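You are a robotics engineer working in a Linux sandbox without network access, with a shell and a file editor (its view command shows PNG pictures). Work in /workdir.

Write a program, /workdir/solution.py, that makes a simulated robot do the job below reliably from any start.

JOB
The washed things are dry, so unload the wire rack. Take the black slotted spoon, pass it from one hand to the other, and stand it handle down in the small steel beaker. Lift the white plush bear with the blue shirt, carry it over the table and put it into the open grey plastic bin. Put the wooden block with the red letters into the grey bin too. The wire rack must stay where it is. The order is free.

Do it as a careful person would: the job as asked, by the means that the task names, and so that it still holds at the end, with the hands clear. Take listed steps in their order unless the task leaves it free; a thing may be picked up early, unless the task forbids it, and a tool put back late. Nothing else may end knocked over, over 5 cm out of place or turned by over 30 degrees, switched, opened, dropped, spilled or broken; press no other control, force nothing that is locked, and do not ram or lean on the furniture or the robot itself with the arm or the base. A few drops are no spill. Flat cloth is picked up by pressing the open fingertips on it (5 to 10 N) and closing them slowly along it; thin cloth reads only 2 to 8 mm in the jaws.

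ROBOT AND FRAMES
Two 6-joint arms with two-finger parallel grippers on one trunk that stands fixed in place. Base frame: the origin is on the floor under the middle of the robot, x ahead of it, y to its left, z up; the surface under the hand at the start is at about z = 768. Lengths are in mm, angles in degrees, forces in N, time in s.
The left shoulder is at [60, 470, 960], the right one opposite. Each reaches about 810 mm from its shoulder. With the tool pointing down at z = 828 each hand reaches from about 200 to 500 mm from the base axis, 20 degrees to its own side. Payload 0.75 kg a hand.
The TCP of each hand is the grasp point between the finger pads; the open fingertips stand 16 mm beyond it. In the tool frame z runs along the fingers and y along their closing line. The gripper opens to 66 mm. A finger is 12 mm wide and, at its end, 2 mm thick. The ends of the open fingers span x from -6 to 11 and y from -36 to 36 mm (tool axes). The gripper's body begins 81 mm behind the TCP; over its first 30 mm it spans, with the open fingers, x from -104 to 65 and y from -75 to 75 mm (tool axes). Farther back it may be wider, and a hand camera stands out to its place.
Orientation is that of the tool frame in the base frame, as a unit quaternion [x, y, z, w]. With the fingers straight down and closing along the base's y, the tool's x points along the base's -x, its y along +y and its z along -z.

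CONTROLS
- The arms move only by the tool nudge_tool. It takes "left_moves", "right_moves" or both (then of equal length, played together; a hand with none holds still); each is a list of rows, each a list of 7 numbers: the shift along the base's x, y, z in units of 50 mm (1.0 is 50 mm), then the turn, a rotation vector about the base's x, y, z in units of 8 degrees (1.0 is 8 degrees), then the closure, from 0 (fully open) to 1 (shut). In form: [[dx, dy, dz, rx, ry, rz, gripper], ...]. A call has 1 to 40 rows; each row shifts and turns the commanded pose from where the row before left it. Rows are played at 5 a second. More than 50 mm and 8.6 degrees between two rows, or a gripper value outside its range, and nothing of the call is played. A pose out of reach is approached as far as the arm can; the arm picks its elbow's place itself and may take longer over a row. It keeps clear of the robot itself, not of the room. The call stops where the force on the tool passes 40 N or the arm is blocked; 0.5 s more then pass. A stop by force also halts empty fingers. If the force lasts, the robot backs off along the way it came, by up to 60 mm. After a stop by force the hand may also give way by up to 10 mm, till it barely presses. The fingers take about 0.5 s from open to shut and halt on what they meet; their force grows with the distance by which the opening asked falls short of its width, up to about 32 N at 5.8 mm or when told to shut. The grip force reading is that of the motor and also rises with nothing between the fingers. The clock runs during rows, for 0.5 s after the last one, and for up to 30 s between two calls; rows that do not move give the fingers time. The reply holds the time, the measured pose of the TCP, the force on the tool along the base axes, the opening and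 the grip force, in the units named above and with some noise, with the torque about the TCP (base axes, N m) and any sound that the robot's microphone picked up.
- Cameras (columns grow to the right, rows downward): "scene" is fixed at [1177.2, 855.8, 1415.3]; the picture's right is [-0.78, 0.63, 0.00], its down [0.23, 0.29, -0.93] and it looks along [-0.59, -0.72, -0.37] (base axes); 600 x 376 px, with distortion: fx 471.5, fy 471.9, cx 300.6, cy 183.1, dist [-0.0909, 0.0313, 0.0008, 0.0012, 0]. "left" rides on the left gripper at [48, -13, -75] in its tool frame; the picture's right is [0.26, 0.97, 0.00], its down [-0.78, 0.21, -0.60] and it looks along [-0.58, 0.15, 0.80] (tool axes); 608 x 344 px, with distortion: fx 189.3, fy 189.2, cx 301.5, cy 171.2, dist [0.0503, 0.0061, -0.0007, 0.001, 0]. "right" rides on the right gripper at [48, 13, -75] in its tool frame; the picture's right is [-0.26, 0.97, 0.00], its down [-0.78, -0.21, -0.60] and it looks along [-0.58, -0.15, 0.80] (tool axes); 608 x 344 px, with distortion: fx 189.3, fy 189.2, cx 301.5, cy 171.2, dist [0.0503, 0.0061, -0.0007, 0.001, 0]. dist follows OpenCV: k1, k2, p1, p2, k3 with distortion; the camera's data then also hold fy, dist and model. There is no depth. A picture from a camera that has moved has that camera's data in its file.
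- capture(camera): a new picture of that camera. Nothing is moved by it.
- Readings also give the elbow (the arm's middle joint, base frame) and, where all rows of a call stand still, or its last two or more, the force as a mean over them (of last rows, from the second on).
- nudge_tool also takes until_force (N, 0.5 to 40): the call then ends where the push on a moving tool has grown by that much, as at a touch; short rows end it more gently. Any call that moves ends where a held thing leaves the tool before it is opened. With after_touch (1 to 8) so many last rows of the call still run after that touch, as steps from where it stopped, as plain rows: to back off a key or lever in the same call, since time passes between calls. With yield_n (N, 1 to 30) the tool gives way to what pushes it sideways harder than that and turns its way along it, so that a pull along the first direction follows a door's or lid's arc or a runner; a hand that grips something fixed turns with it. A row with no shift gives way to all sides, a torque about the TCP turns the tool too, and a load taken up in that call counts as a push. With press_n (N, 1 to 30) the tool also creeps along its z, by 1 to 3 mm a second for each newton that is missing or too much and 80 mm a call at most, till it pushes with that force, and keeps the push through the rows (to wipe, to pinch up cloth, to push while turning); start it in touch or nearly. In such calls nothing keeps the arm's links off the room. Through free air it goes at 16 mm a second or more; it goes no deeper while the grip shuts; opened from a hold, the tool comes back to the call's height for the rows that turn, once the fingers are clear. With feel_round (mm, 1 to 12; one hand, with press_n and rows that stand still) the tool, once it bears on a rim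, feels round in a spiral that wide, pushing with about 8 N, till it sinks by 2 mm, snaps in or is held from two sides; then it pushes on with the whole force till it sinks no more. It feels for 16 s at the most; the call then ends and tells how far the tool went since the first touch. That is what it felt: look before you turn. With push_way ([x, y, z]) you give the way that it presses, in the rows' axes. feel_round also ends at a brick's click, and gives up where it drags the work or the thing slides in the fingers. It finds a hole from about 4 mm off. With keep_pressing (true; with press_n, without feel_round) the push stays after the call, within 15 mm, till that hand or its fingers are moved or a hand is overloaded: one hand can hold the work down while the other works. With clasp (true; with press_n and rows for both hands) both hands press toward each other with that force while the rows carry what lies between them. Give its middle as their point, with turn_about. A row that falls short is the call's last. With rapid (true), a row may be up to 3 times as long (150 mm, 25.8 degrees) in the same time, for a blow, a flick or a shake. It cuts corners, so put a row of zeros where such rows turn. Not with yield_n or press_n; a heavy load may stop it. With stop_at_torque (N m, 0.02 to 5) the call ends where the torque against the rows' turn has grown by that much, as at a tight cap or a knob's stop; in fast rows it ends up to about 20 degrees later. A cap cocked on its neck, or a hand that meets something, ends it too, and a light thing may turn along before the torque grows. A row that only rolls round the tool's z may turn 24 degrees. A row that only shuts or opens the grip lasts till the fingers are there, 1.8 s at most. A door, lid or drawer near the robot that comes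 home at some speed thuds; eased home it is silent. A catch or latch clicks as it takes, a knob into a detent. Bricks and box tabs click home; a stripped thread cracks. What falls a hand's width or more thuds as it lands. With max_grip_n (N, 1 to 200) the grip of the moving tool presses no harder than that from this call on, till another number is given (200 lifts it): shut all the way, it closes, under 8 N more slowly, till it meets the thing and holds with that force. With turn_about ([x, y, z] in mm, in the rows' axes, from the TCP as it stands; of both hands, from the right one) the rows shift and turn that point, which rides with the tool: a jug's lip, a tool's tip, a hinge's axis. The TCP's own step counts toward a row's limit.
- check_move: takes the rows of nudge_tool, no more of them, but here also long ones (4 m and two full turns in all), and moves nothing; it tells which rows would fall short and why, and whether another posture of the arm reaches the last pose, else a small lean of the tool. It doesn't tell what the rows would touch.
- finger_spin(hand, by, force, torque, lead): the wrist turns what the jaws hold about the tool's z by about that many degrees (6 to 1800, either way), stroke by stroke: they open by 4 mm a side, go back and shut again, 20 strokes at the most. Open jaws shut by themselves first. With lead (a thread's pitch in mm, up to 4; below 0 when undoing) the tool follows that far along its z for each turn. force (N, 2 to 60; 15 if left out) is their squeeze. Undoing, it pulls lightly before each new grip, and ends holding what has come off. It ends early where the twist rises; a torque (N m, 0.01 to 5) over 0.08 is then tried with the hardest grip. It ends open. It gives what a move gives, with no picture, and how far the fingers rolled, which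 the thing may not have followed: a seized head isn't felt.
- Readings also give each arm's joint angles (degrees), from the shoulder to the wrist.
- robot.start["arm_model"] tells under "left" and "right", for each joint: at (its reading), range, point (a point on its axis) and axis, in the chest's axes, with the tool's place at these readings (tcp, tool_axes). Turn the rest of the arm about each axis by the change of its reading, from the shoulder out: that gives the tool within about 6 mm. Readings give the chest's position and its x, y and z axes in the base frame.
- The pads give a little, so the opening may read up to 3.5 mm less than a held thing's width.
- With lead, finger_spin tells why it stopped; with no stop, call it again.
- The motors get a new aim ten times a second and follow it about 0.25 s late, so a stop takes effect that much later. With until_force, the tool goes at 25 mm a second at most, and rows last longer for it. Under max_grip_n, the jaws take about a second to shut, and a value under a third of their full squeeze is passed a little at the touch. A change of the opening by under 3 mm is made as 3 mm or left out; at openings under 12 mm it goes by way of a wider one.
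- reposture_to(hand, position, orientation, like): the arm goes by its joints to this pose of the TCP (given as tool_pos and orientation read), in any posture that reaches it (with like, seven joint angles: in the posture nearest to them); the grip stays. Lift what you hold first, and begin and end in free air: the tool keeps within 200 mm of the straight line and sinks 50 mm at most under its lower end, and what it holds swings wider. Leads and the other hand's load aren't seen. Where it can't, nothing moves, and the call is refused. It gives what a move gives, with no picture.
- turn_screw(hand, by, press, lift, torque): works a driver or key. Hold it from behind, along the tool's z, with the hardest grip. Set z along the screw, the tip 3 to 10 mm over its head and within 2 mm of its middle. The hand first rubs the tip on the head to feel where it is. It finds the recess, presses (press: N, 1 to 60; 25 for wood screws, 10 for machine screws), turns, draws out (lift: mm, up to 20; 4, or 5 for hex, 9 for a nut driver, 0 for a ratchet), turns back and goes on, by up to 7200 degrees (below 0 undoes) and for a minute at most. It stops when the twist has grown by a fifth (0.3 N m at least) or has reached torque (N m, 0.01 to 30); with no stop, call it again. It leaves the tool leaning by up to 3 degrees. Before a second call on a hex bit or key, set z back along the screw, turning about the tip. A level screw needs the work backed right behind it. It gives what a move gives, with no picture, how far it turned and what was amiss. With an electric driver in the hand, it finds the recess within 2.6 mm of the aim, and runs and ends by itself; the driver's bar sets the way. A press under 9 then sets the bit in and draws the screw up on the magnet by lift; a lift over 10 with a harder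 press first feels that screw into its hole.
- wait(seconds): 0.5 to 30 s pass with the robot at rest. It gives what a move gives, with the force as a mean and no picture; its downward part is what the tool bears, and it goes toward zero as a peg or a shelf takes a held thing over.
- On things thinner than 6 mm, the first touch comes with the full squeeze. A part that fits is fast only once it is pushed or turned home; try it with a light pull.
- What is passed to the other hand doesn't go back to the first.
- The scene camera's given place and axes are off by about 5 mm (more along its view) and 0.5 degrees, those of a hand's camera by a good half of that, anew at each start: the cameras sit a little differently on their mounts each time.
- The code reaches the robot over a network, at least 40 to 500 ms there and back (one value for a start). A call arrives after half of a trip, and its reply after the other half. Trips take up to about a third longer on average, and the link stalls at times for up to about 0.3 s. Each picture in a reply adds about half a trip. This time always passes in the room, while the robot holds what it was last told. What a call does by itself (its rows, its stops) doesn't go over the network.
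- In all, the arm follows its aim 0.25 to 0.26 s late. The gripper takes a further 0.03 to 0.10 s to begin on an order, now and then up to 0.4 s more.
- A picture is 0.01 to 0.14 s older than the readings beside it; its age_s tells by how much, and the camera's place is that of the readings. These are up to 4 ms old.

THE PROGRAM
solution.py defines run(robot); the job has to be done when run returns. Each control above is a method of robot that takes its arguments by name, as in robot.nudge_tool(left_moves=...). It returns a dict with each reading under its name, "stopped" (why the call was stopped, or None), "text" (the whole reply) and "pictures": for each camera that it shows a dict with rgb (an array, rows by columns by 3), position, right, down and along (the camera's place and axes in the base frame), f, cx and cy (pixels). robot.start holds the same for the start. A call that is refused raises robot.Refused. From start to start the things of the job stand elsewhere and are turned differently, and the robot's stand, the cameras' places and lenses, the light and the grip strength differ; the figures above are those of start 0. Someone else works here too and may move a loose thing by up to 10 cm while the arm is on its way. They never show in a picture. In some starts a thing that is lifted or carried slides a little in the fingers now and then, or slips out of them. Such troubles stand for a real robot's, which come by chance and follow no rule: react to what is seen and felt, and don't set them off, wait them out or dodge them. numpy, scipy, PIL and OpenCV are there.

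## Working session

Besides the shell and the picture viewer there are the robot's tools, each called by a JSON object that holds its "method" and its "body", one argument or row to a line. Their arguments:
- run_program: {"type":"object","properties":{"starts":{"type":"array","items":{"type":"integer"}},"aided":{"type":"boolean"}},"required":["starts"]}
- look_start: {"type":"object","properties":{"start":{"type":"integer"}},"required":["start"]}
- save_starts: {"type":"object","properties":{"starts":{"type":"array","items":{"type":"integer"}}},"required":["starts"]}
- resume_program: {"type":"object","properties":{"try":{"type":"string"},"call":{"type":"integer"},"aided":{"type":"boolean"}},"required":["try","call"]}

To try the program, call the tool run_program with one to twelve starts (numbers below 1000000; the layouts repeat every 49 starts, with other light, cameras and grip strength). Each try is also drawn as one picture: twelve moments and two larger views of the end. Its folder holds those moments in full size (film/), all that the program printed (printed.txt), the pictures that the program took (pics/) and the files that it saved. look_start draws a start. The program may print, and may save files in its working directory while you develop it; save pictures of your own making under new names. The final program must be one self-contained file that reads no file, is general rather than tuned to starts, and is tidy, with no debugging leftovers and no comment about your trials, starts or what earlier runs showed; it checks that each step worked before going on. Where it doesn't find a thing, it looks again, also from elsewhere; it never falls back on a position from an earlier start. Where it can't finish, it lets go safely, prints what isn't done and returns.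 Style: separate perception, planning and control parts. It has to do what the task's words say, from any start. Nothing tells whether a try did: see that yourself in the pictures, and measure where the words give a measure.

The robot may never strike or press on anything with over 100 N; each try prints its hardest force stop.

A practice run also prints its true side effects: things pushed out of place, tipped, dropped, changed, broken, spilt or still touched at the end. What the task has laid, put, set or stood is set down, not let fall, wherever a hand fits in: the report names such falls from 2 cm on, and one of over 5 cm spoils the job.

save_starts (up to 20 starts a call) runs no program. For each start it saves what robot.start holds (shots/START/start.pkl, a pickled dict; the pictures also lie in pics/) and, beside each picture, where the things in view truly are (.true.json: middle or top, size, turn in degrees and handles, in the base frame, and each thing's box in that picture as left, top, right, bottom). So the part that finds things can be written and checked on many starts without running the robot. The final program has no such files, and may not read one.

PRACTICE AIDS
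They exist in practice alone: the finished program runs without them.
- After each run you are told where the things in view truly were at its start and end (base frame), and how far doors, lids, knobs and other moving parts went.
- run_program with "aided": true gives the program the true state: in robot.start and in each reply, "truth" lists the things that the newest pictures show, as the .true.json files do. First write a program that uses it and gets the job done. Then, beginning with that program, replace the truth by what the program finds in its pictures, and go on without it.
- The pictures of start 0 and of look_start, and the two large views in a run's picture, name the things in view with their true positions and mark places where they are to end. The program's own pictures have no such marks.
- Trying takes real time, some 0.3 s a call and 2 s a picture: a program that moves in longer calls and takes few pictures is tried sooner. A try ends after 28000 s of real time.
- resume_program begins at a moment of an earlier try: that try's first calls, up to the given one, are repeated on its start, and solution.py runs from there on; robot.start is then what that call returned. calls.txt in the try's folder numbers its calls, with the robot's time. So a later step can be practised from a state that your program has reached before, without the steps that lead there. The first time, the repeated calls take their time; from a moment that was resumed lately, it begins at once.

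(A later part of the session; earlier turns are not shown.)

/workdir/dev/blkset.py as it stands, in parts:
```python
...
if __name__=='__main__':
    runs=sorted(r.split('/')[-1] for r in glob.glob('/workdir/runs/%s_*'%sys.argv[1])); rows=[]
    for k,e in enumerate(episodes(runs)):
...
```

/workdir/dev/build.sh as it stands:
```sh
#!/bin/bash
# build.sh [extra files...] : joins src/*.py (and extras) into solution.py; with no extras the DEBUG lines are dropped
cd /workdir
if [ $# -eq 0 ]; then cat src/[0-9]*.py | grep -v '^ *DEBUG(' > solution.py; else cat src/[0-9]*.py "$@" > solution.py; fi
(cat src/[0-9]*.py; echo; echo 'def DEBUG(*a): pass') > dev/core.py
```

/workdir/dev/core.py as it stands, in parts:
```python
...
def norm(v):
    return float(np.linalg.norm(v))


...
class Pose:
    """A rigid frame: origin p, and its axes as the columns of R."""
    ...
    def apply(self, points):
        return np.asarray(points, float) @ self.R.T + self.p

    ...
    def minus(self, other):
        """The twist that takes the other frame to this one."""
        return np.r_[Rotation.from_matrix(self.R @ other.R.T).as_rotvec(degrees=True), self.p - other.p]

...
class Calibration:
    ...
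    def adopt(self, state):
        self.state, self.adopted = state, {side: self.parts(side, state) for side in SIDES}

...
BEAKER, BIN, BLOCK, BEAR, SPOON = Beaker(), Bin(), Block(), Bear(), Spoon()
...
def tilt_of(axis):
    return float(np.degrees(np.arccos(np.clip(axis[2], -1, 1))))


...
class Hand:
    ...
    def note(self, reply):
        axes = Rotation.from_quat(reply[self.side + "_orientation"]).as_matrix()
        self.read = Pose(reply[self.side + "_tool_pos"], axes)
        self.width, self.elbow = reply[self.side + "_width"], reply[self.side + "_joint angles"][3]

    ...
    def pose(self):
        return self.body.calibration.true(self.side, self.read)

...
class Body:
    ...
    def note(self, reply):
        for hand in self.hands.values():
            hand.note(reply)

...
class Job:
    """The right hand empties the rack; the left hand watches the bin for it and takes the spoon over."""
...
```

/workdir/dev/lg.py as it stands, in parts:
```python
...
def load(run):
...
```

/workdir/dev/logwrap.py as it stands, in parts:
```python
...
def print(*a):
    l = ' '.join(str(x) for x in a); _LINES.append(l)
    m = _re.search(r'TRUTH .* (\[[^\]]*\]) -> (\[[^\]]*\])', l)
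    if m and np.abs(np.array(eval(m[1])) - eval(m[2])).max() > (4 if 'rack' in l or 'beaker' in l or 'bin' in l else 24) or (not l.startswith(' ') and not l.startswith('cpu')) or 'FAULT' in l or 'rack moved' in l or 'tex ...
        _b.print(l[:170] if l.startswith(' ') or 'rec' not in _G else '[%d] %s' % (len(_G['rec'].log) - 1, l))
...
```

```bash
cd /workdir; grep "TRUTH steel beaker" runs/0[12][0-9]*/debug.txt runs/04*/debug.txt | cut -c1-150 | tail -40
```

```text
runs/021_start37/debug.txt:    [135] TRUTH steel beaker [397.0, 199.0, 818.0] -> [366.0, 163.0, 818.0] 120.0 0
runs/021_start37/debug.txt:    [143] TRUTH steel beaker [364.0, 162.0, 818.0] -> [359.0, 162.0, 818.0] 116.0 0
runs/021_start37/debug.txt:    [146] TRUTH steel beaker [358.0, 162.0, 818.0] -> [301.0, 193.0, 818.0] 114.0 0
runs/021_start37/debug.txt:    [153] TRUTH steel beaker [301.0, 193.0, 818.0] -> [291.0, 197.0, 818.0] 115.0 0
runs/021_start37/debug.txt:    [154] TRUTH steel beaker [291.0, 197.0, 818.0] -> [279.0, 204.0, 818.0] 114.0 1
runs/021_start37/debug.txt:    [159] TRUTH steel beaker [278.0, 205.0, 819.0] -> [266.0, 211.0, 818.0] 115.0 0
runs/021_start37/debug.txt:    [160] TRUTH steel beaker [266.0, 211.0, 818.0] -> [259.0, 214.0, 819.0] 115.0 2
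runs/021_start37/debug.txt:    [165] TRUTH steel beaker [258.0, 215.0, 818.0] -> [243.0, 222.0, 818.0] 115.0 2
runs/021_start37/debug.txt:    [168] TRUTH steel beaker [243.0, 222.0, 818.0] -> [206.0, 228.0, 812.0] 118.0 16
runs/021_start37/debug.txt:    [192] TRUTH steel beaker [205.0, 229.0, 812.0] -> [203.0, 296.0, 766.0] 175.0 89
runs/021_start37/debug.txt:    [223] TRUTH steel beaker [203.0, 296.0, 766.0] -> [205.0, 300.0, 766.0] 177.0 89
runs/021_start41/debug.txt:    [200] TRUTH steel beaker [376.0, 136.0, 818.0] -> [376.0, 139.0, 818.0] 32.0 0
runs/040_start3004/debug.txt:    [109] TRUTH steel beaker [498.0, 192.0, 818.0] -> [501.0, 186.0, 818.0] 17.0 0
```

```bash
cd /workdir; timeout 200 python dev/show.py 040_start3004 97 101 111
```

```text
(no output)
```

View /workdir/view/a.png

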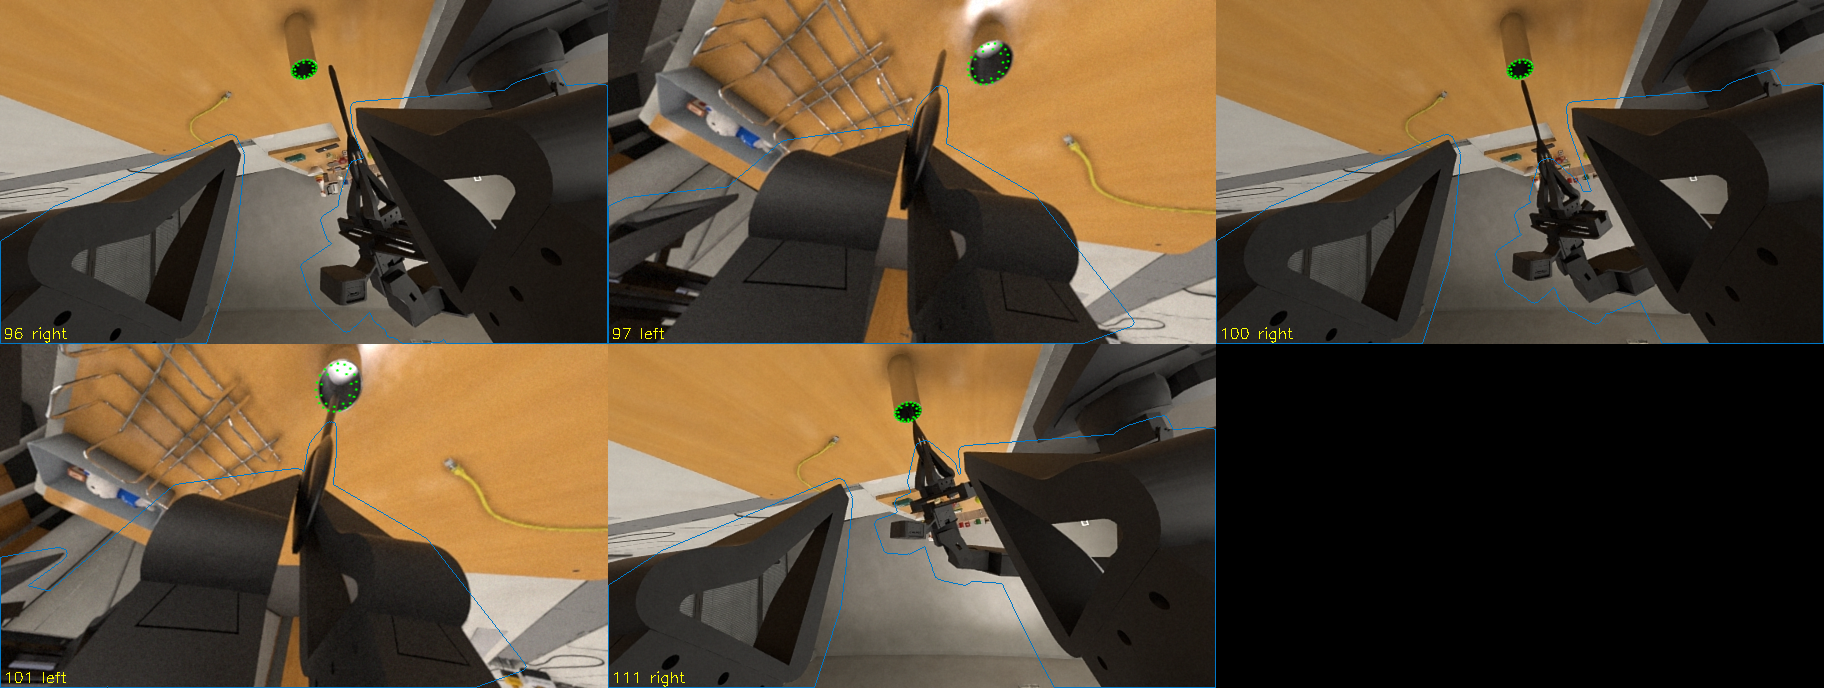

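```bash
cd /workdir; cat > /tmp/tip.py <<'E'
import sys; sys.path.insert(0,'/tmp')
from lift import *
import glob
def trace(run,verbose):
    log,_,_,states=pickle.load(open('/workdir/runs/%s/log.pkl'%run,'rb'))
    class R: start=log[0][2]
    job=Job(R); b=job.body; worst=0; mouth=None
    for n,(name,kw,rep) in enumerate(log):
        if 'left_width' not in rep or n not in states: continue
        s=states[n]; aim,op,thing,held=s['hands']['left']
        if thing!='spoon': continue
        b.note(rep); b.calibration.adopt(s['state']); sp=job.left.pose@Pose(*held)
        if mouth is None or sp.apply(SPOON.end)[2]>868+15: mouth=Pose(*s['places']['beaker']).p
        tip=sp.apply(SPOON.end)-mouth
        if tip[2]<30 and norm(tip[:2])<50:
            lead=Pose(*aim).minus(job.left.read)
            if tip[2]<0: worst=max(worst,norm(tip[:2]))
            if verbose: print(n,name,len(kw.get('left_moves',[])),'tip',tip,'tilt %.0f'%tilt_of(sp.R[:,0]),'lead',lead,rep['stopped'] and 'stopped')
    return worst
trace('040_start3004',True); trace('040_start3005',True)
for f in sorted(glob.glob('/workdir/runs/040_*')): print(f[-4:],'%.0f'%trace(f.split('/')[-1],False),end='; ')
E
timeout 300 python /tmp/tip.py
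```

```text
98 nudge_tool 7 tip [-5.4 -0.1 22. ] tilt 6 lead [ 0.9 -2.3 -0.4  0.2 -1.5  1.4] None
99 nudge_tool 2 tip [-0.2  0.8 21.8] tilt 6 lead [ 0.7 -2.3 -0.1 -1.6 -0.7  1.6] None
102 nudge_tool 5 tip [  0.4  -0.4 -20.4] tilt 5 lead [ 0.4 -3.2 -0.4 -4.5 -0.2  9.5] None
103 nudge_tool 2 tip [ -0.2   0.4 -19. ] tilt 5 lead [ 0.1 -3.9 -0.7 -6.1 -0.8 16.3] None
104 nudge_tool 2 tip [  1.2  -0.3 -13.1] tilt 6 lead [ 0.1 -3.9 -0.7 -6.8 -1.7 17.5] None
105 nudge_tool 6 tip [  1.7  -0.  -48.4] tilt 6 lead [ 0.1 -3.4 -0.6 -4.9 -4.  12.7] None
106 nudge_tool 2 tip [  1.5  -0.8 -48.2] tilt 6 lead [ 0.2 -3.  -0.5 -3.  -5.8  7.7] None
107 nudge_tool 2 tip [  1.3  -2.3 -47.4] tilt 7 lead [ 0.5 -2.6 -0.6 -0.9 -6.7  2. ] None
108 nudge_tool 2 tip [  1.1  -4.9 -52.2] tilt 6 lead [ 0.8 -2.5 -0.5  0.2 -5.2  0.7] None
109 nudge_tool 6 tip [  8.1  -6.5 -90. ] tilt 7 lead [ 1.1 -1.8 -0.4 -2.2 -3.  -3.9] None
110 nudge_tool 2 tip [  3.4  -4.3 -95.8] tilt 6 lead [ 1.1 -1.6 -0.2 -1.8 -1.9 -3. ] None
105 nudge_tool 7 tip [-1.   2.1 20.9] tilt 6 lead [-0.8 -1.9  1.4 -4.3 -1.1  4.1] None
108 nudge_tool 5 tip [ 3.3 -3.6  9.1] tilt 8 lead [  0.6   0.1   1.6   0.   -1.8 -16. ] None
109 nudge_tool 4 tip [ -0.9  -1.9 -13. ] tilt 6 lead [  0.7  -0.1   1.7   1.7   0.1 -15. ] None
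110 nudge_tool 6 tip [  2.8   1.7 -54.1] tilt 6 lead [  0.4  -0.4   1.5   0.6  -1.4 -14.5] None
111 nudge_tool 6 tip [  6.1  -2.  -94.9] tilt 6 lead [  0.7  -0.2   1.3  -0.7  -2.3 -14.6] None
3001 4; 3002 4; 3003 7; 3004 10; 3005 6; 3006 5; 3007 9; 3008 5; 3009 5; 3010 9; 3011 11; 3012 8; 
```

```bash
cd /workdir; dev/build.sh; cat /tmp/un.py | head -30; python /tmp/un.py; awk 'length>120{print FILENAME": "FNR}' solution.py; grep -n "DEBUG\|open(\|truth\|import " solution.py; wc solution.py; python -m pyflakes solution.py 2>&1 | head; grep -n "#" solution.py | cut -c1-170
```

```text
import ast,collections,re
src=open('/workdir/solution.py').read(); t=ast.parse(src)
loads=collections.Counter()
for n in ast.walk(t):
    if isinstance(n,ast.Name) and isinstance(n.ctx,ast.Load): loads[n.id]+=1
    if isinstance(n,ast.Attribute) and isinstance(n.ctx,ast.Load): loads[n.attr]+=1
for n in ast.walk(t):
    if isinstance(n,(ast.FunctionDef,ast.ClassDef)) and not loads[n.name] and not n.name.startswith('__'): print('unused def',n.name)
    if isinstance(n,ast.Attribute) and isinstance(n.ctx,ast.Store) and not loads[n.attr]: print('unused attr',n.attr,n.lineno)
    if isinstance(n,ast.Name) and isinstance(n.ctx,ast.Store) and not loads[n.id] and n.id!='_': print('unused name',n.id,n.lineno)
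    if isinstance(n,(ast.Import,ast.ImportFrom)):
        for a in n.names:
            if not loads[a.asname or a.name]: print('unused import',a.name)
    if isinstance(n,ast.FunctionDef):
        l={m.id for m in ast.walk(n) if isinstance(m,ast.Name) and isinstance(m.ctx,ast.Load)}
        s={m.id for m in ast.walk(n) if isinstance(m,ast.Name) and isinstance(m.ctx,ast.Store)}|{a.arg for a in n.args.args}
        u=s-l-{'self','_'}
        if u: print('unused local in',n.name,u)
        if not ast.get_docstring(n) and n.end_lineno-n.lineno>5: print('no doc',n.name,n.end_lineno-n.lineno)
print(len(src.split('\n')),'lines')
unused def run
no doc __init__ 7
no doc __init__ 10
unused local in seated {'width'}
unused local in probes {'eye'}
unused local in probes {'slack'}
no doc probes 6
unused local in seated {'width'}
unused local in probes {'slack', 'eye'}
no doc probes 8
no doc seated 7
unused local in probes {'slack'}
1758 lines
8:from collections import namedtuple
9:from copy import copy
10:from functools import cached_property
11:from itertools import product
13:import cv2
14:import numpy as np
15:from scipy.spatial import ConvexHull
16:from scipy.spatial.transform import Rotation
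 1757 10805 88481 solution.py
python3.13: No module named pyflakes
18:TABLE, TABLE_FRONT = 768.0, 200.0  # the table's height, and the x at which its free top begins
22:OPENING = 66.0  # of an open gripper
25:# ---------------------------------------------------------------- geometry
143:# ---------------------------------------------------------------- shapes
197:PAD = np.array([3.0, 0.0, 5.0])  # the middle of the finger pads
198:PLINTH = grid([120, 150, 180], np.arange(-600, 601, 20), [848])  # just over the plate that bears the arms
201:# ---------------------------------------------------------------- perception: pictures
332:# ---------------------------------------------------------------- perception: the rack as a landmark
435:    # A camera's place and bearing are known better than where its rays meet the table.
470:    # How far the parts of the state may be off at first: the rack's frame, then for each arm the other four.
556:# ---------------------------------------------------------------- perception: the things
580:# A way to take a thing: the point between the pads, the yaw toward which the hand leans, its largest roll, its leans.
721:    dome, dome_size = Pose([66, 0, -5], turn([0, 4.3, 0])), np.array([41, 20.5, 9.5])  # the head: half an ellipsoid
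724:    bowl = Pose([77, 0, 4], turn([0, 9, 0]))  # where the head is taken, flat between the pads
763:        # The handle is oval and may roll between the pads; the width tells which way it lies.
894:# ---------------------------------------------------------------- planning
896:CRUISE = TABLE + 145  # what is above this passes over the rack, the bin and the empty beaker
897:TABLE_MIDDLE, TABLE_REACH = np.array([620, 0, TABLE]), [350, 900]  # this much surely is table
898:# The joint angles, as Kinematics counts them, that plans keep within, and how near to these it gets awkward.
1076:        # The handle comes to lie a little toward the camera's side, where it shows past the fingertips.
1119:# ---------------------------------------------------------------- control
1121:FAST, STEADY, SLOW = (38.0, 8.0), (24.0, 7.0), (10.0, 3.0)  # mm and degrees a row
1122:STRETCHED = 20.0  # the elbow reads less than this when the arm is about straight
1237:            force = min(force + 9 * touched, 38)  # the joints' friction can feel like a touch
1329:# ---------------------------------------------------------------- the job
1331:ATTEMPTS = 5  # at each step
1332:MOVED, STRAYED = 130, 330  # how far from its last place a thing is sought at first, and at most
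1344:    # ------------------------------------------------------------ finding things
1482:    # ------------------------------------------------------------ taking and putting
1579:    # ------------------------------------------------------------ the spoon
1707:    # ------------------------------------------------------------ the whole
```

```bash
cd /workdir; cp solution.py /tmp/final_v2.py; md5sum solution.py
```

```text
52cb112954b425cbdca3fe56364c4e99  solution.py
```

{"method": "run_program", "body": {
  "starts": [2013,2014,2015,2016,2017,2018,2019,2020,2021,2022,2023,2024]
}}

```text
start 2013: the program ran to its end; ended at 245 s after 116 calls; force stops 0; side effects: none; picture: runs/041_start2013/film.png
truly, at the start (base frame, mm): slotted spoon middle [291.0, -96.0, 779.0], turned -84.0 degrees; steel beaker top [490.0, 145.0, 771.0], turned -70.0 degrees; plush toy middle [476.0, -174.0, 802.0]; grey toy bin top [489.0, -546.0, 772.0], turned 91.0 degrees; letter block middle [482.0, -35.0, 785.0], turned -90.0 degrees; wire rack middle [422.0, -115.0, 823.0], turned -91.0 degrees; steel beaker middle [490.0, 145.0, 818.0], turned -70.0 degrees; grey toy bin middle [489.0, -546.0, 805.0], turned 91.0 degrees
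truly, at the end (base frame, mm): slotted spoon middle [477.0, 158.0, 870.0], turned 164.0 degrees; steel beaker top [490.0, 145.0, 771.0], turned -70.0 degrees; plush toy middle [494.0, -529.0, 802.0]; letter block middle [506.0, -634.0, 789.0], turned -179.0 degrees; steel beaker middle [490.0, 145.0, 818.0], turned -70.0 degrees; wire rack middle [422.0, -115.0, 823.0], turned -91.0 degrees; network plug A middle [761.0, 293.0, 774.0], turned 110.0 degrees
truly, parts that move: latch of network plug A turns from 0 (shut) to 4 (open) degrees: -0 at the start, -0 to -0 on the way, -0 at the end
All done.

start 2014: the program ran to its end; ended at 263 s after 117 calls; force stops 0; side effects: none; picture: runs/041_start2014/film.png
truly, at the start (base frame, mm): slotted spoon middle [291.0, -96.0, 779.0], turned -84.0 degrees; steel beaker top [434.0, 101.0, 771.0], turned 72.0 degrees; plush toy middle [476.0, -174.0, 802.0]; grey toy bin top [318.0, -492.0, 772.0], turned -102.0 degrees; letter block middle [482.0, -35.0, 785.0], turned -90.0 degrees; steel beaker middle [434.0, 101.0, 818.0], turned 72.0 degrees; wire rack middle [422.0, -115.0, 823.0], turned -91.0 degrees; grey toy bin middle [318.0, -492.0, 805.0], turned -102.0 degrees
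truly, at the end (base frame, mm): slotted spoon middle [415.0, 111.0, 869.0], turned 50.0 degrees; steel beaker top [434.0, 101.0, 771.0], turned 72.0 degrees; plush toy middle [327.0, -480.0, 802.0]; steel beaker middle [434.0, 101.0, 818.0], turned 72.0 degrees; wire rack middle [422.0, -115.0, 823.0], turned -91.0 degrees
truly, parts that move: latch of network plug A turns from 0 (shut) to 4 (open) degrees: -0 at the start, -0 to -0 on the way, -0 at the end
All done.

start 2015: the program ran to its end; ended at 246 s after 112 calls; force stops 0; side effects: none; picture: runs/041_start2015/film.png
truly, at the start (base frame, mm): slotted spoon middle [291.0, -96.0, 779.0], turned -84.0 degrees; steel beaker top [474.0, 196.0, 771.0], turned 96.0 degrees; plush toy middle [476.0, -174.0, 802.0]; grey toy bin top [495.0, -443.0, 772.0], turned -152.0 degrees; letter block middle [482.0, -35.0, 785.0], turned -90.0 degrees; wire rack middle [422.0, -115.0, 823.0], turned -91.0 degrees; steel beaker middle [474.0, 196.0, 818.0], turned 96.0 degrees; grey toy bin middle [495.0, -443.0, 805.0], turned -152.0 degrees
truly, at the end (base frame, mm): slotted spoon middle [453.0, 197.0, 869.0], turned 72.0 degrees; steel beaker top [474.0, 196.0, 771.0], turned 96.0 degrees; plush toy middle [500.0, -427.0, 801.0]; steel beaker middle [474.0, 196.0, 818.0], turned 96.0 degrees; wire rack middle [422.0, -115.0, 823.0], turned -91.0 degrees; network plug A middle [761.0, 293.0, 774.0], turned 110.0 degrees
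truly, parts that move: latch of network plug A turns from 0 (shut) to 4 (open) degrees: -0 at the start, -0 to -0 on the way, -0 at the end
All done.

start 2016: the program ran to its end; ended at 213 s after 111 calls; force stops 0; side effects: none; picture: runs/041_start2016/film.png
truly, at the start (base frame, mm): slotted spoon middle [341.0, -46.0, 779.0], turned -84.0 degrees; steel beaker top [498.0, 199.0, 771.0], turned 22.0 degrees; plush toy middle [526.0, -124.0, 802.0]; grey toy bin top [395.0, -442.0, 772.0], turned 50.0 degrees; letter block middle [532.0, 15.0, 785.0], turned -90.0 degrees; wire rack middle [472.0, -65.0, 823.0], turned -91.0 degrees; grey toy bin middle [395.0, -442.0, 805.0], turned 50.0 degrees; steel beaker middle [498.0, 199.0, 818.0], turned 22.0 degrees
truly, at the end (base frame, mm): slotted spoon middle [482.0, 208.0, 870.0], turned 169.0 degrees; steel beaker top [498.0, 199.0, 771.0], turned 22.0 degrees; plush toy middle [406.0, -436.0, 801.0]; steel beaker middle [498.0, 199.0, 818.0], turned 22.0 degrees; wire rack middle [472.0, -65.0, 823.0], turned -91.0 degrees; network plug A middle [811.0, 343.0, 774.0], turned 110.0 degrees
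truly, parts that move: latch of network plug A turns from 0 (shut) to 4 (open) degrees: -0 at the start, -0 to -0 on the way, -0 at the end
All done.

start 2017: the program ran to its end; ended at 242 s after 116 calls; force stops 0; side effects: none; picture: runs/041_start2017/film.png
truly, at the start (base frame, mm): slotted spoon middle [291.0, -96.0, 779.0], turned -84.0 degrees; steel beaker top [374.0, 136.0, 771.0], turned 87.0 degrees; plush toy middle [476.0, -174.0, 802.0]; grey toy bin top [403.0, -544.0, 772.0], turned 99.0 degrees; letter block middle [482.0, -35.0, 785.0], turned -90.0 degrees; steel beaker middle [374.0, 136.0, 818.0], turned 87.0 degrees; wire rack middle [422.0, -115.0, 823.0], turned -91.0 degrees; grey toy bin middle [403.0, -544.0, 805.0], turned 99.0 degrees
truly, at the end (base frame, mm): slotted spoon middle [356.0, 146.0, 868.0], turned 65.0 degrees; steel beaker top [374.0, 136.0, 771.0], turned 87.0 degrees; plush toy middle [403.0, -532.0, 802.0]; steel beaker middle [374.0, 136.0, 818.0], turned 87.0 degrees; wire rack middle [422.0, -115.0, 823.0], turned -91.0 degrees
truly, parts that move: latch of network plug A turns from 0 (shut) to 4 (open) degrees: -0 at the start, -0 to -0 on the way, -0 at the end
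All done.

start 2018: the program ran to its end; ended at 215 s after 114 calls; force stops 0; side effects: none; picture: runs/041_start2018/film.png
truly, at the start (base frame, mm): slotted spoon middle [291.0, -46.0, 779.0], turned -84.0 degrees; steel beaker top [453.0, 257.0, 771.0], turned 37.0 degrees; plush toy middle [476.0, -124.0, 802.0]; grey toy bin top [408.0, -437.0, 772.0], turned 55.0 degrees; letter block middle [482.0, 15.0, 785.0], turned -90.0 degrees; grey toy bin middle [408.0, -437.0, 805.0], turned 55.0 degrees; wire rack middle [422.0, -65.0, 823.0], turned -91.0 degrees; steel beaker middle [453.0, 257.0, 818.0], turned 37.0 degrees
truly, at the end (base frame, mm): slotted spoon middle [432.0, 263.0, 868.0], turned 66.0 degrees; steel beaker top [453.0, 257.0, 771.0], turned 37.0 degrees; plush toy middle [415.0, -430.0, 801.0]; steel beaker middle [453.0, 257.0, 818.0], turned 37.0 degrees; wire rack middle [422.0, -65.0, 823.0], turned -91.0 degrees; latch of network plug A middle [759.0, 343.0, 782.0], turned to -0.0 degrees (shut 0.0, open 4.0); network plug A middle [761.0, 343.0, 774.0], turned 110.0 degrees
truly, parts that move: latch of network plug A turns from 0 (shut) to 4 (open) degrees: -0 at the start, -0 to -0 on the way, -0 at the end
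All done.

start 2019: the program ran to its end; ended at 224 s after 113 calls; force stops 0; side effects: none; picture: runs/041_start2019/film.png
truly, at the start (base frame, mm): slotted spoon middle [291.0, -96.0, 779.0], turned -84.0 degrees; steel beaker top [438.0, 229.0, 771.0], turned 77.0 degrees; plush toy middle [476.0, -174.0, 802.0]; grey toy bin top [447.0, -458.0, 772.0], turned 166.0 degrees; letter block middle [482.0, -35.0, 785.0], turned -90.0 degrees; wire rack middle [422.0, -115.0, 823.0], turned -91.0 degrees; steel beaker middle [438.0, 229.0, 818.0], turned 77.0 degrees; grey toy bin middle [447.0, -458.0, 805.0], turned 166.0 degrees
truly, at the end (base frame, mm): slotted spoon middle [416.0, 229.0, 868.0], turned 90.0 degrees; steel beaker top [438.0, 229.0, 771.0], turned 77.0 degrees; plush toy middle [457.0, -469.0, 801.0]; letter block middle [359.0, -451.0, 789.0], turned 89.0 degrees; steel beaker middle [438.0, 229.0, 818.0], turned 77.0 degrees; wire rack middle [422.0, -115.0, 823.0], turned -91.0 degrees; latch of network plug A middle [759.0, 293.0, 782.0], turned to -0.0 degrees (shut 0.0, open 4.0); network plug A middle [761.0, 293.0, 774.0], turned 110.0 degrees
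truly, parts that move: latch of network plug A turns from 0 (shut) to 4 (open) degrees: -0 at the start, -0 to -0 on the way, -0 at the end
All done.

start 2020: the program ran to its end; ended at 237 s after 120 calls; force stops 0; side effects: none; picture: runs/041_start2020/film.png
truly, at the start (base frame, mm): slotted spoon middle [341.0, -146.0, 779.0], turned -84.0 degrees; steel beaker top [538.0, 122.0, 771.0], turned -138.0 degrees; plush toy middle [526.0, -224.0, 802.0]; letter block middle [532.0, -85.0, 785.0], turned -90.0 degrees; steel beaker middle [538.0, 122.0, 818.0], turned -138.0 degrees; wire rack middle [472.0, -165.0, 823.0], turned -91.0 degrees; grey toy bin middle [531.0, -581.0, 805.0], turned -103.0 degrees
truly, at the end (base frame, mm): slotted spoon middle [523.0, 132.0, 870.0], turned -169.0 degrees; steel beaker top [538.0, 122.0, 771.0], turned -138.0 degrees; plush toy middle [526.0, -565.0, 801.0]; steel beaker middle [538.0, 122.0, 818.0], turned -138.0 degrees; wire rack middle [472.0, -165.0, 823.0], turned -91.0 degrees; latch of network plug A middle [809.0, 243.0, 782.0], turned to -0.0 degrees (shut 0.0, open 4.0); network plug A middle [811.0, 243.0, 774.0], turned 110.0 degrees
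truly, parts that move: latch of network plug A turns from 0 (shut) to 4 (open) degrees: -0 at the start, -0 to -0 on the way, -0 at the end
All done.

start 2021: the program ran to its end; ended at 284 s after 120 calls; force stops 0; side effects: none; picture: runs/041_start2021/film.png
truly, at the start (base frame, mm): slotted spoon middle [291.0, -96.0, 779.0], turned -84.0 degrees; steel beaker top [451.0, 217.0, 771.0], turned 116.0 degrees; plush toy middle [476.0, -174.0, 802.0]; grey toy bin top [354.0, -395.0, 772.0], turned -180.0 degrees; letter block middle [482.0, -35.0, 785.0], turned -90.0 degrees; steel beaker middle [451.0, 217.0, 818.0], turned 116.0 degrees; wire rack middle [422.0, -115.0, 823.0], turned -91.0 degrees; grey toy bin middle [354.0, -395.0, 805.0], turned -180.0 degrees
truly, at the end (base frame, mm): slotted spoon middle [431.0, 225.0, 869.0], turned 71.0 degrees; steel beaker top [451.0, 217.0, 771.0], turned 116.0 degrees; plush toy middle [365.0, -383.0, 801.0]; letter block middle [270.0, -357.0, 789.0], turned 93.0 degrees; steel beaker middle [451.0, 217.0, 818.0], turned 116.0 degrees; wire rack middle [422.0, -115.0, 823.0], turned -91.0 degrees; network plug A middle [761.0, 293.0, 774.0], turned 110.0 degrees
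truly, parts that move: latch of network plug A turns from 0 (shut) to 4 (open) degrees: -0 at the start, -0 to -0 on the way, -0 at the end
All done.

start 2022: the program ran to its end; ended at 252 s after 118 calls; force stops 0; side effects: none; picture: runs/041_start2022/film.png
truly, at the start (base frame, mm): slotted spoon middle [291.0, -96.0, 779.0], turned -84.0 degrees; steel beaker top [471.0, 103.0, 771.0], turned -152.0 degrees; plush toy middle [476.0, -174.0, 802.0]; grey toy bin top [406.0, -511.0, 772.0], turned -73.0 degrees; letter block middle [482.0, -35.0, 785.0], turned -90.0 degrees; steel beaker middle [471.0, 103.0, 818.0], turned -152.0 degrees; wire rack middle [422.0, -115.0, 823.0], turned -91.0 degrees; grey toy bin middle [406.0, -511.0, 805.0], turned -73.0 degrees
truly, at the end (base frame, mm): slotted spoon middle [456.0, 115.0, 870.0], turned 117.0 degrees; steel beaker top [471.0, 103.0, 771.0], turned -152.0 degrees; plush toy middle [399.0, -524.0, 802.0]; steel beaker middle [471.0, 103.0, 818.0], turned -152.0 degrees; wire rack middle [422.0, -115.0, 823.0], turned -91.0 degrees; network plug A middle [761.0, 293.0, 774.0], turned 110.0 degrees
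All done.

start 2023: the program ran to its end; ended at 221 s after 116 calls; force stops 0; side effects: none; picture: runs/041_start2023/film.png
truly, at the start (base frame, mm): slotted spoon middle [291.0, -146.0, 779.0], turned -84.0 degrees; steel beaker top [448.0, 190.0, 771.0], turned -153.0 degrees; plush toy middle [476.0, -224.0, 802.0]; letter block middle [482.0, -85.0, 785.0], turned -90.0 degrees; steel beaker middle [448.0, 190.0, 818.0], turned -153.0 degrees; wire rack middle [422.0, -165.0, 823.0], turned -91.0 degrees
truly, at the end (base frame, mm): slotted spoon middle [427.0, 193.0, 868.0], turned 67.0 degrees; steel beaker top [448.0, 190.0, 771.0], turned -153.0 degrees; plush toy middle [536.0, -479.0, 801.0]; letter block middle [549.0, -585.0, 789.0], turned -169.0 degrees; steel beaker middle [448.0, 190.0, 818.0], turned -153.0 degrees; wire rack middle [422.0, -165.0, 823.0], turned -91.0 degrees; network plug A middle [761.0, 243.0, 774.0], turned 110.0 degrees
truly, parts that move: latch of network plug A turns from 0 (shut) to 4 (open) degrees: -0 at the start, -0 to -0 on the way, -0 at the end
All done.

start 2024: the program ran to its end; ended at 231 s after 113 calls; force stops 0; side effects: none; picture: runs/041_start2024/film.png
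truly, at the start (base frame, mm): slotted spoon middle [291.0, -96.0, 779.0], turned -84.0 degrees; steel beaker top [496.0, 195.0, 771.0], turned 10.0 degrees; plush toy middle [476.0, -174.0, 802.0]; grey toy bin top [379.0, -474.0, 772.0], turned 11.0 degrees; letter block middle [482.0, -35.0, 785.0], turned -90.0 degrees; wire rack middle [422.0, -115.0, 823.0], turned -91.0 degrees; steel beaker middle [496.0, 195.0, 818.0], turned 10.0 degrees
truly, at the end (base frame, mm): slotted spoon middle [482.0, 207.0, 872.0], turned -174.0 degrees; steel beaker top [496.0, 195.0, 771.0], turned 10.0 degrees; plush toy middle [392.0, -475.0, 801.0]; letter block middle [298.0, -508.0, 789.0], turned 94.0 degrees; steel beaker middle [496.0, 195.0, 818.0], turned 10.0 degrees; wire rack middle [422.0, -115.0, 823.0], turned -91.0 degrees; latch of network plug A middle [760.0, 292.0, 782.0], turned to -0.0 degrees (shut 0.0, open 4.0); network plug A middle [761.0, 293.0, 774.0], turned 110.0 degrees
truly, parts that move: latch of network plug A turns from 0 (shut) to 4 (open) degrees: -0 at the start, -0 to -0 on the way, -0 at the end
All done.
```

```bash
cd /workdir; ls runs/041_start2014 runs/041_start2014/film; ls runs/041_start2014/pics | tr '\n' ' '; cut -c1-110 runs/041_start2014/calls.txt | sed -n 55,75p
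```

```text
runs/041_start2014:
calls.txt
film
film.png
pics
printed.txt
solution.py

runs/041_start2014/film:
00_0s.png
01_8s.png
02_41s.png
03_58s.png
04_76s.png
05_89s.png
06_108s.png
07_135s.png
08_164s.png
09_204s.png
10_244s.png
11_263s.png
000_left.json 000_left.png 000_right.json 000_right.png 000_scene.json 000_scene.png 001_scene.json 001_scene.png 002_scene.json 002_scene.png 003_right.json 003_right.png 004_left.json 004_left.png 007_left.json 007_left.png 009_right.json 009_right.png 012_right.json 012_right.png 014_left.json 014_left.png 019_right.json 019_right.png 023_right.json 023_right.png 027_right.json 027_right.png 038_left.json 038_left.png 039_scene.json 039_scene.png 040_right.json 040_right.png 041_left.json 041_left.png 050_right.json 050_right.png 054_right.json 054_right.png 057_right.json 057_right.png 061_right.json 061_right.png 072_left.json 072_left.png 073_scene.json 073_scene.png 074_right.json 074_right.png 075_left.json 075_left.png 083_right.json 083_right.png 087_right.json 087_right.png 091_right.json 091_right.png 095_right.json 095_right.png 111_right.json 111_right.png 112_left.json 112_left.png 120_right.json 120_right.png 121_left.json 121_left.png 123_right.json 123_right.png 125_right.json 125_right.png 126_left.json 126_left.png 131_right.json 131_right.png 132_left.json 132_left.png 136_right.json 136_right.png 141_scene.json 141_scene.png 142_right.json 142_right.png 143_left.json 143_left.png 55 141.7 s capture
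56 142.2 s capture
57 142.7 s capture
58 143.2 s capture
59 146.2 s nudge_tool
60 149.2 s nudge_tool
61 150.8 s nudge_tool
62 153.2 s nudge_tool
63 154.8 s nudge_tool
64 157.0 s nudge_tool
65 157.3 s capture
66 163.9 s nudge_tool
67 169.4 s nudge_tool
68 169.7 s capture
69 174.8 s nudge_tool
70 176.3 s nudge_tool
71 176.6 s capture
72 179.1 s nudge_tool
73 180.5 s nudge_tool
74 181.7 s nudge_tool
75 182.0 s capture
```

View /workdir/runs/041_start2014/film.png

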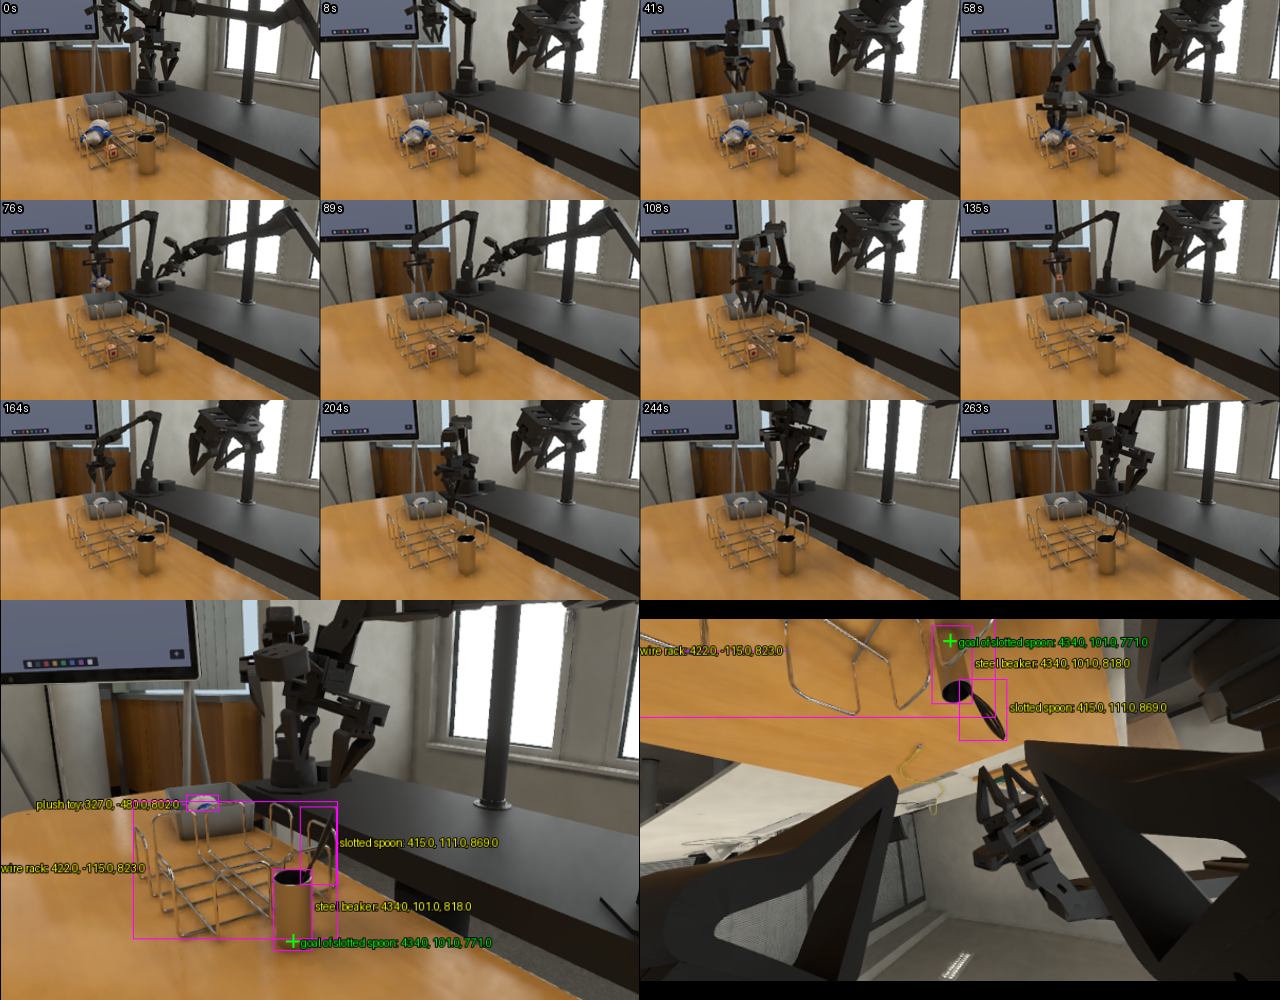

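```bash
cd /workdir; cat > dev/endviews.py <<'E'
# endviews.py RUNPREFIX: for each try, the look into the bin after the block and the last look at the beaker
import sys,glob,cv2,numpy as np
tiles=[]
for run in sorted(glob.glob('/workdir/runs/%s_*'%sys.argv[1])):
    pics=sorted(glob.glob(run+'/pics/*.png')); names=[p.split('_')[-1][:-4] for p in pics]
    sets=[i for i in range(5,len(pics)-3) if names[i:i+3]==['scene','right','left']]
    inbin=pics[[i for i in sets if names[i+3]=='right' and names[i+4]=='right'][-1]+3]
    last=[p for p in pics if p.endswith('right.png')][-1]
    for p in (inbin,last):
        im=cv2.imread(p)[:240,104:504].copy(); cv2.putText(im,run.split('start')[-1]+' '+p.split('/')[-1][:3],(3,232),0,.5,(0,255,255)); tiles.append(im)
while len(tiles)%4: tiles.append(tiles[0]*0)
cv2.imwrite('/workdir/view/a.png',np.vstack([np.hstack(tiles[i:i+4]) for i in range(0,len(tiles),4)]))
E
python dev/endviews.py 041
```

```text
(no output)
```

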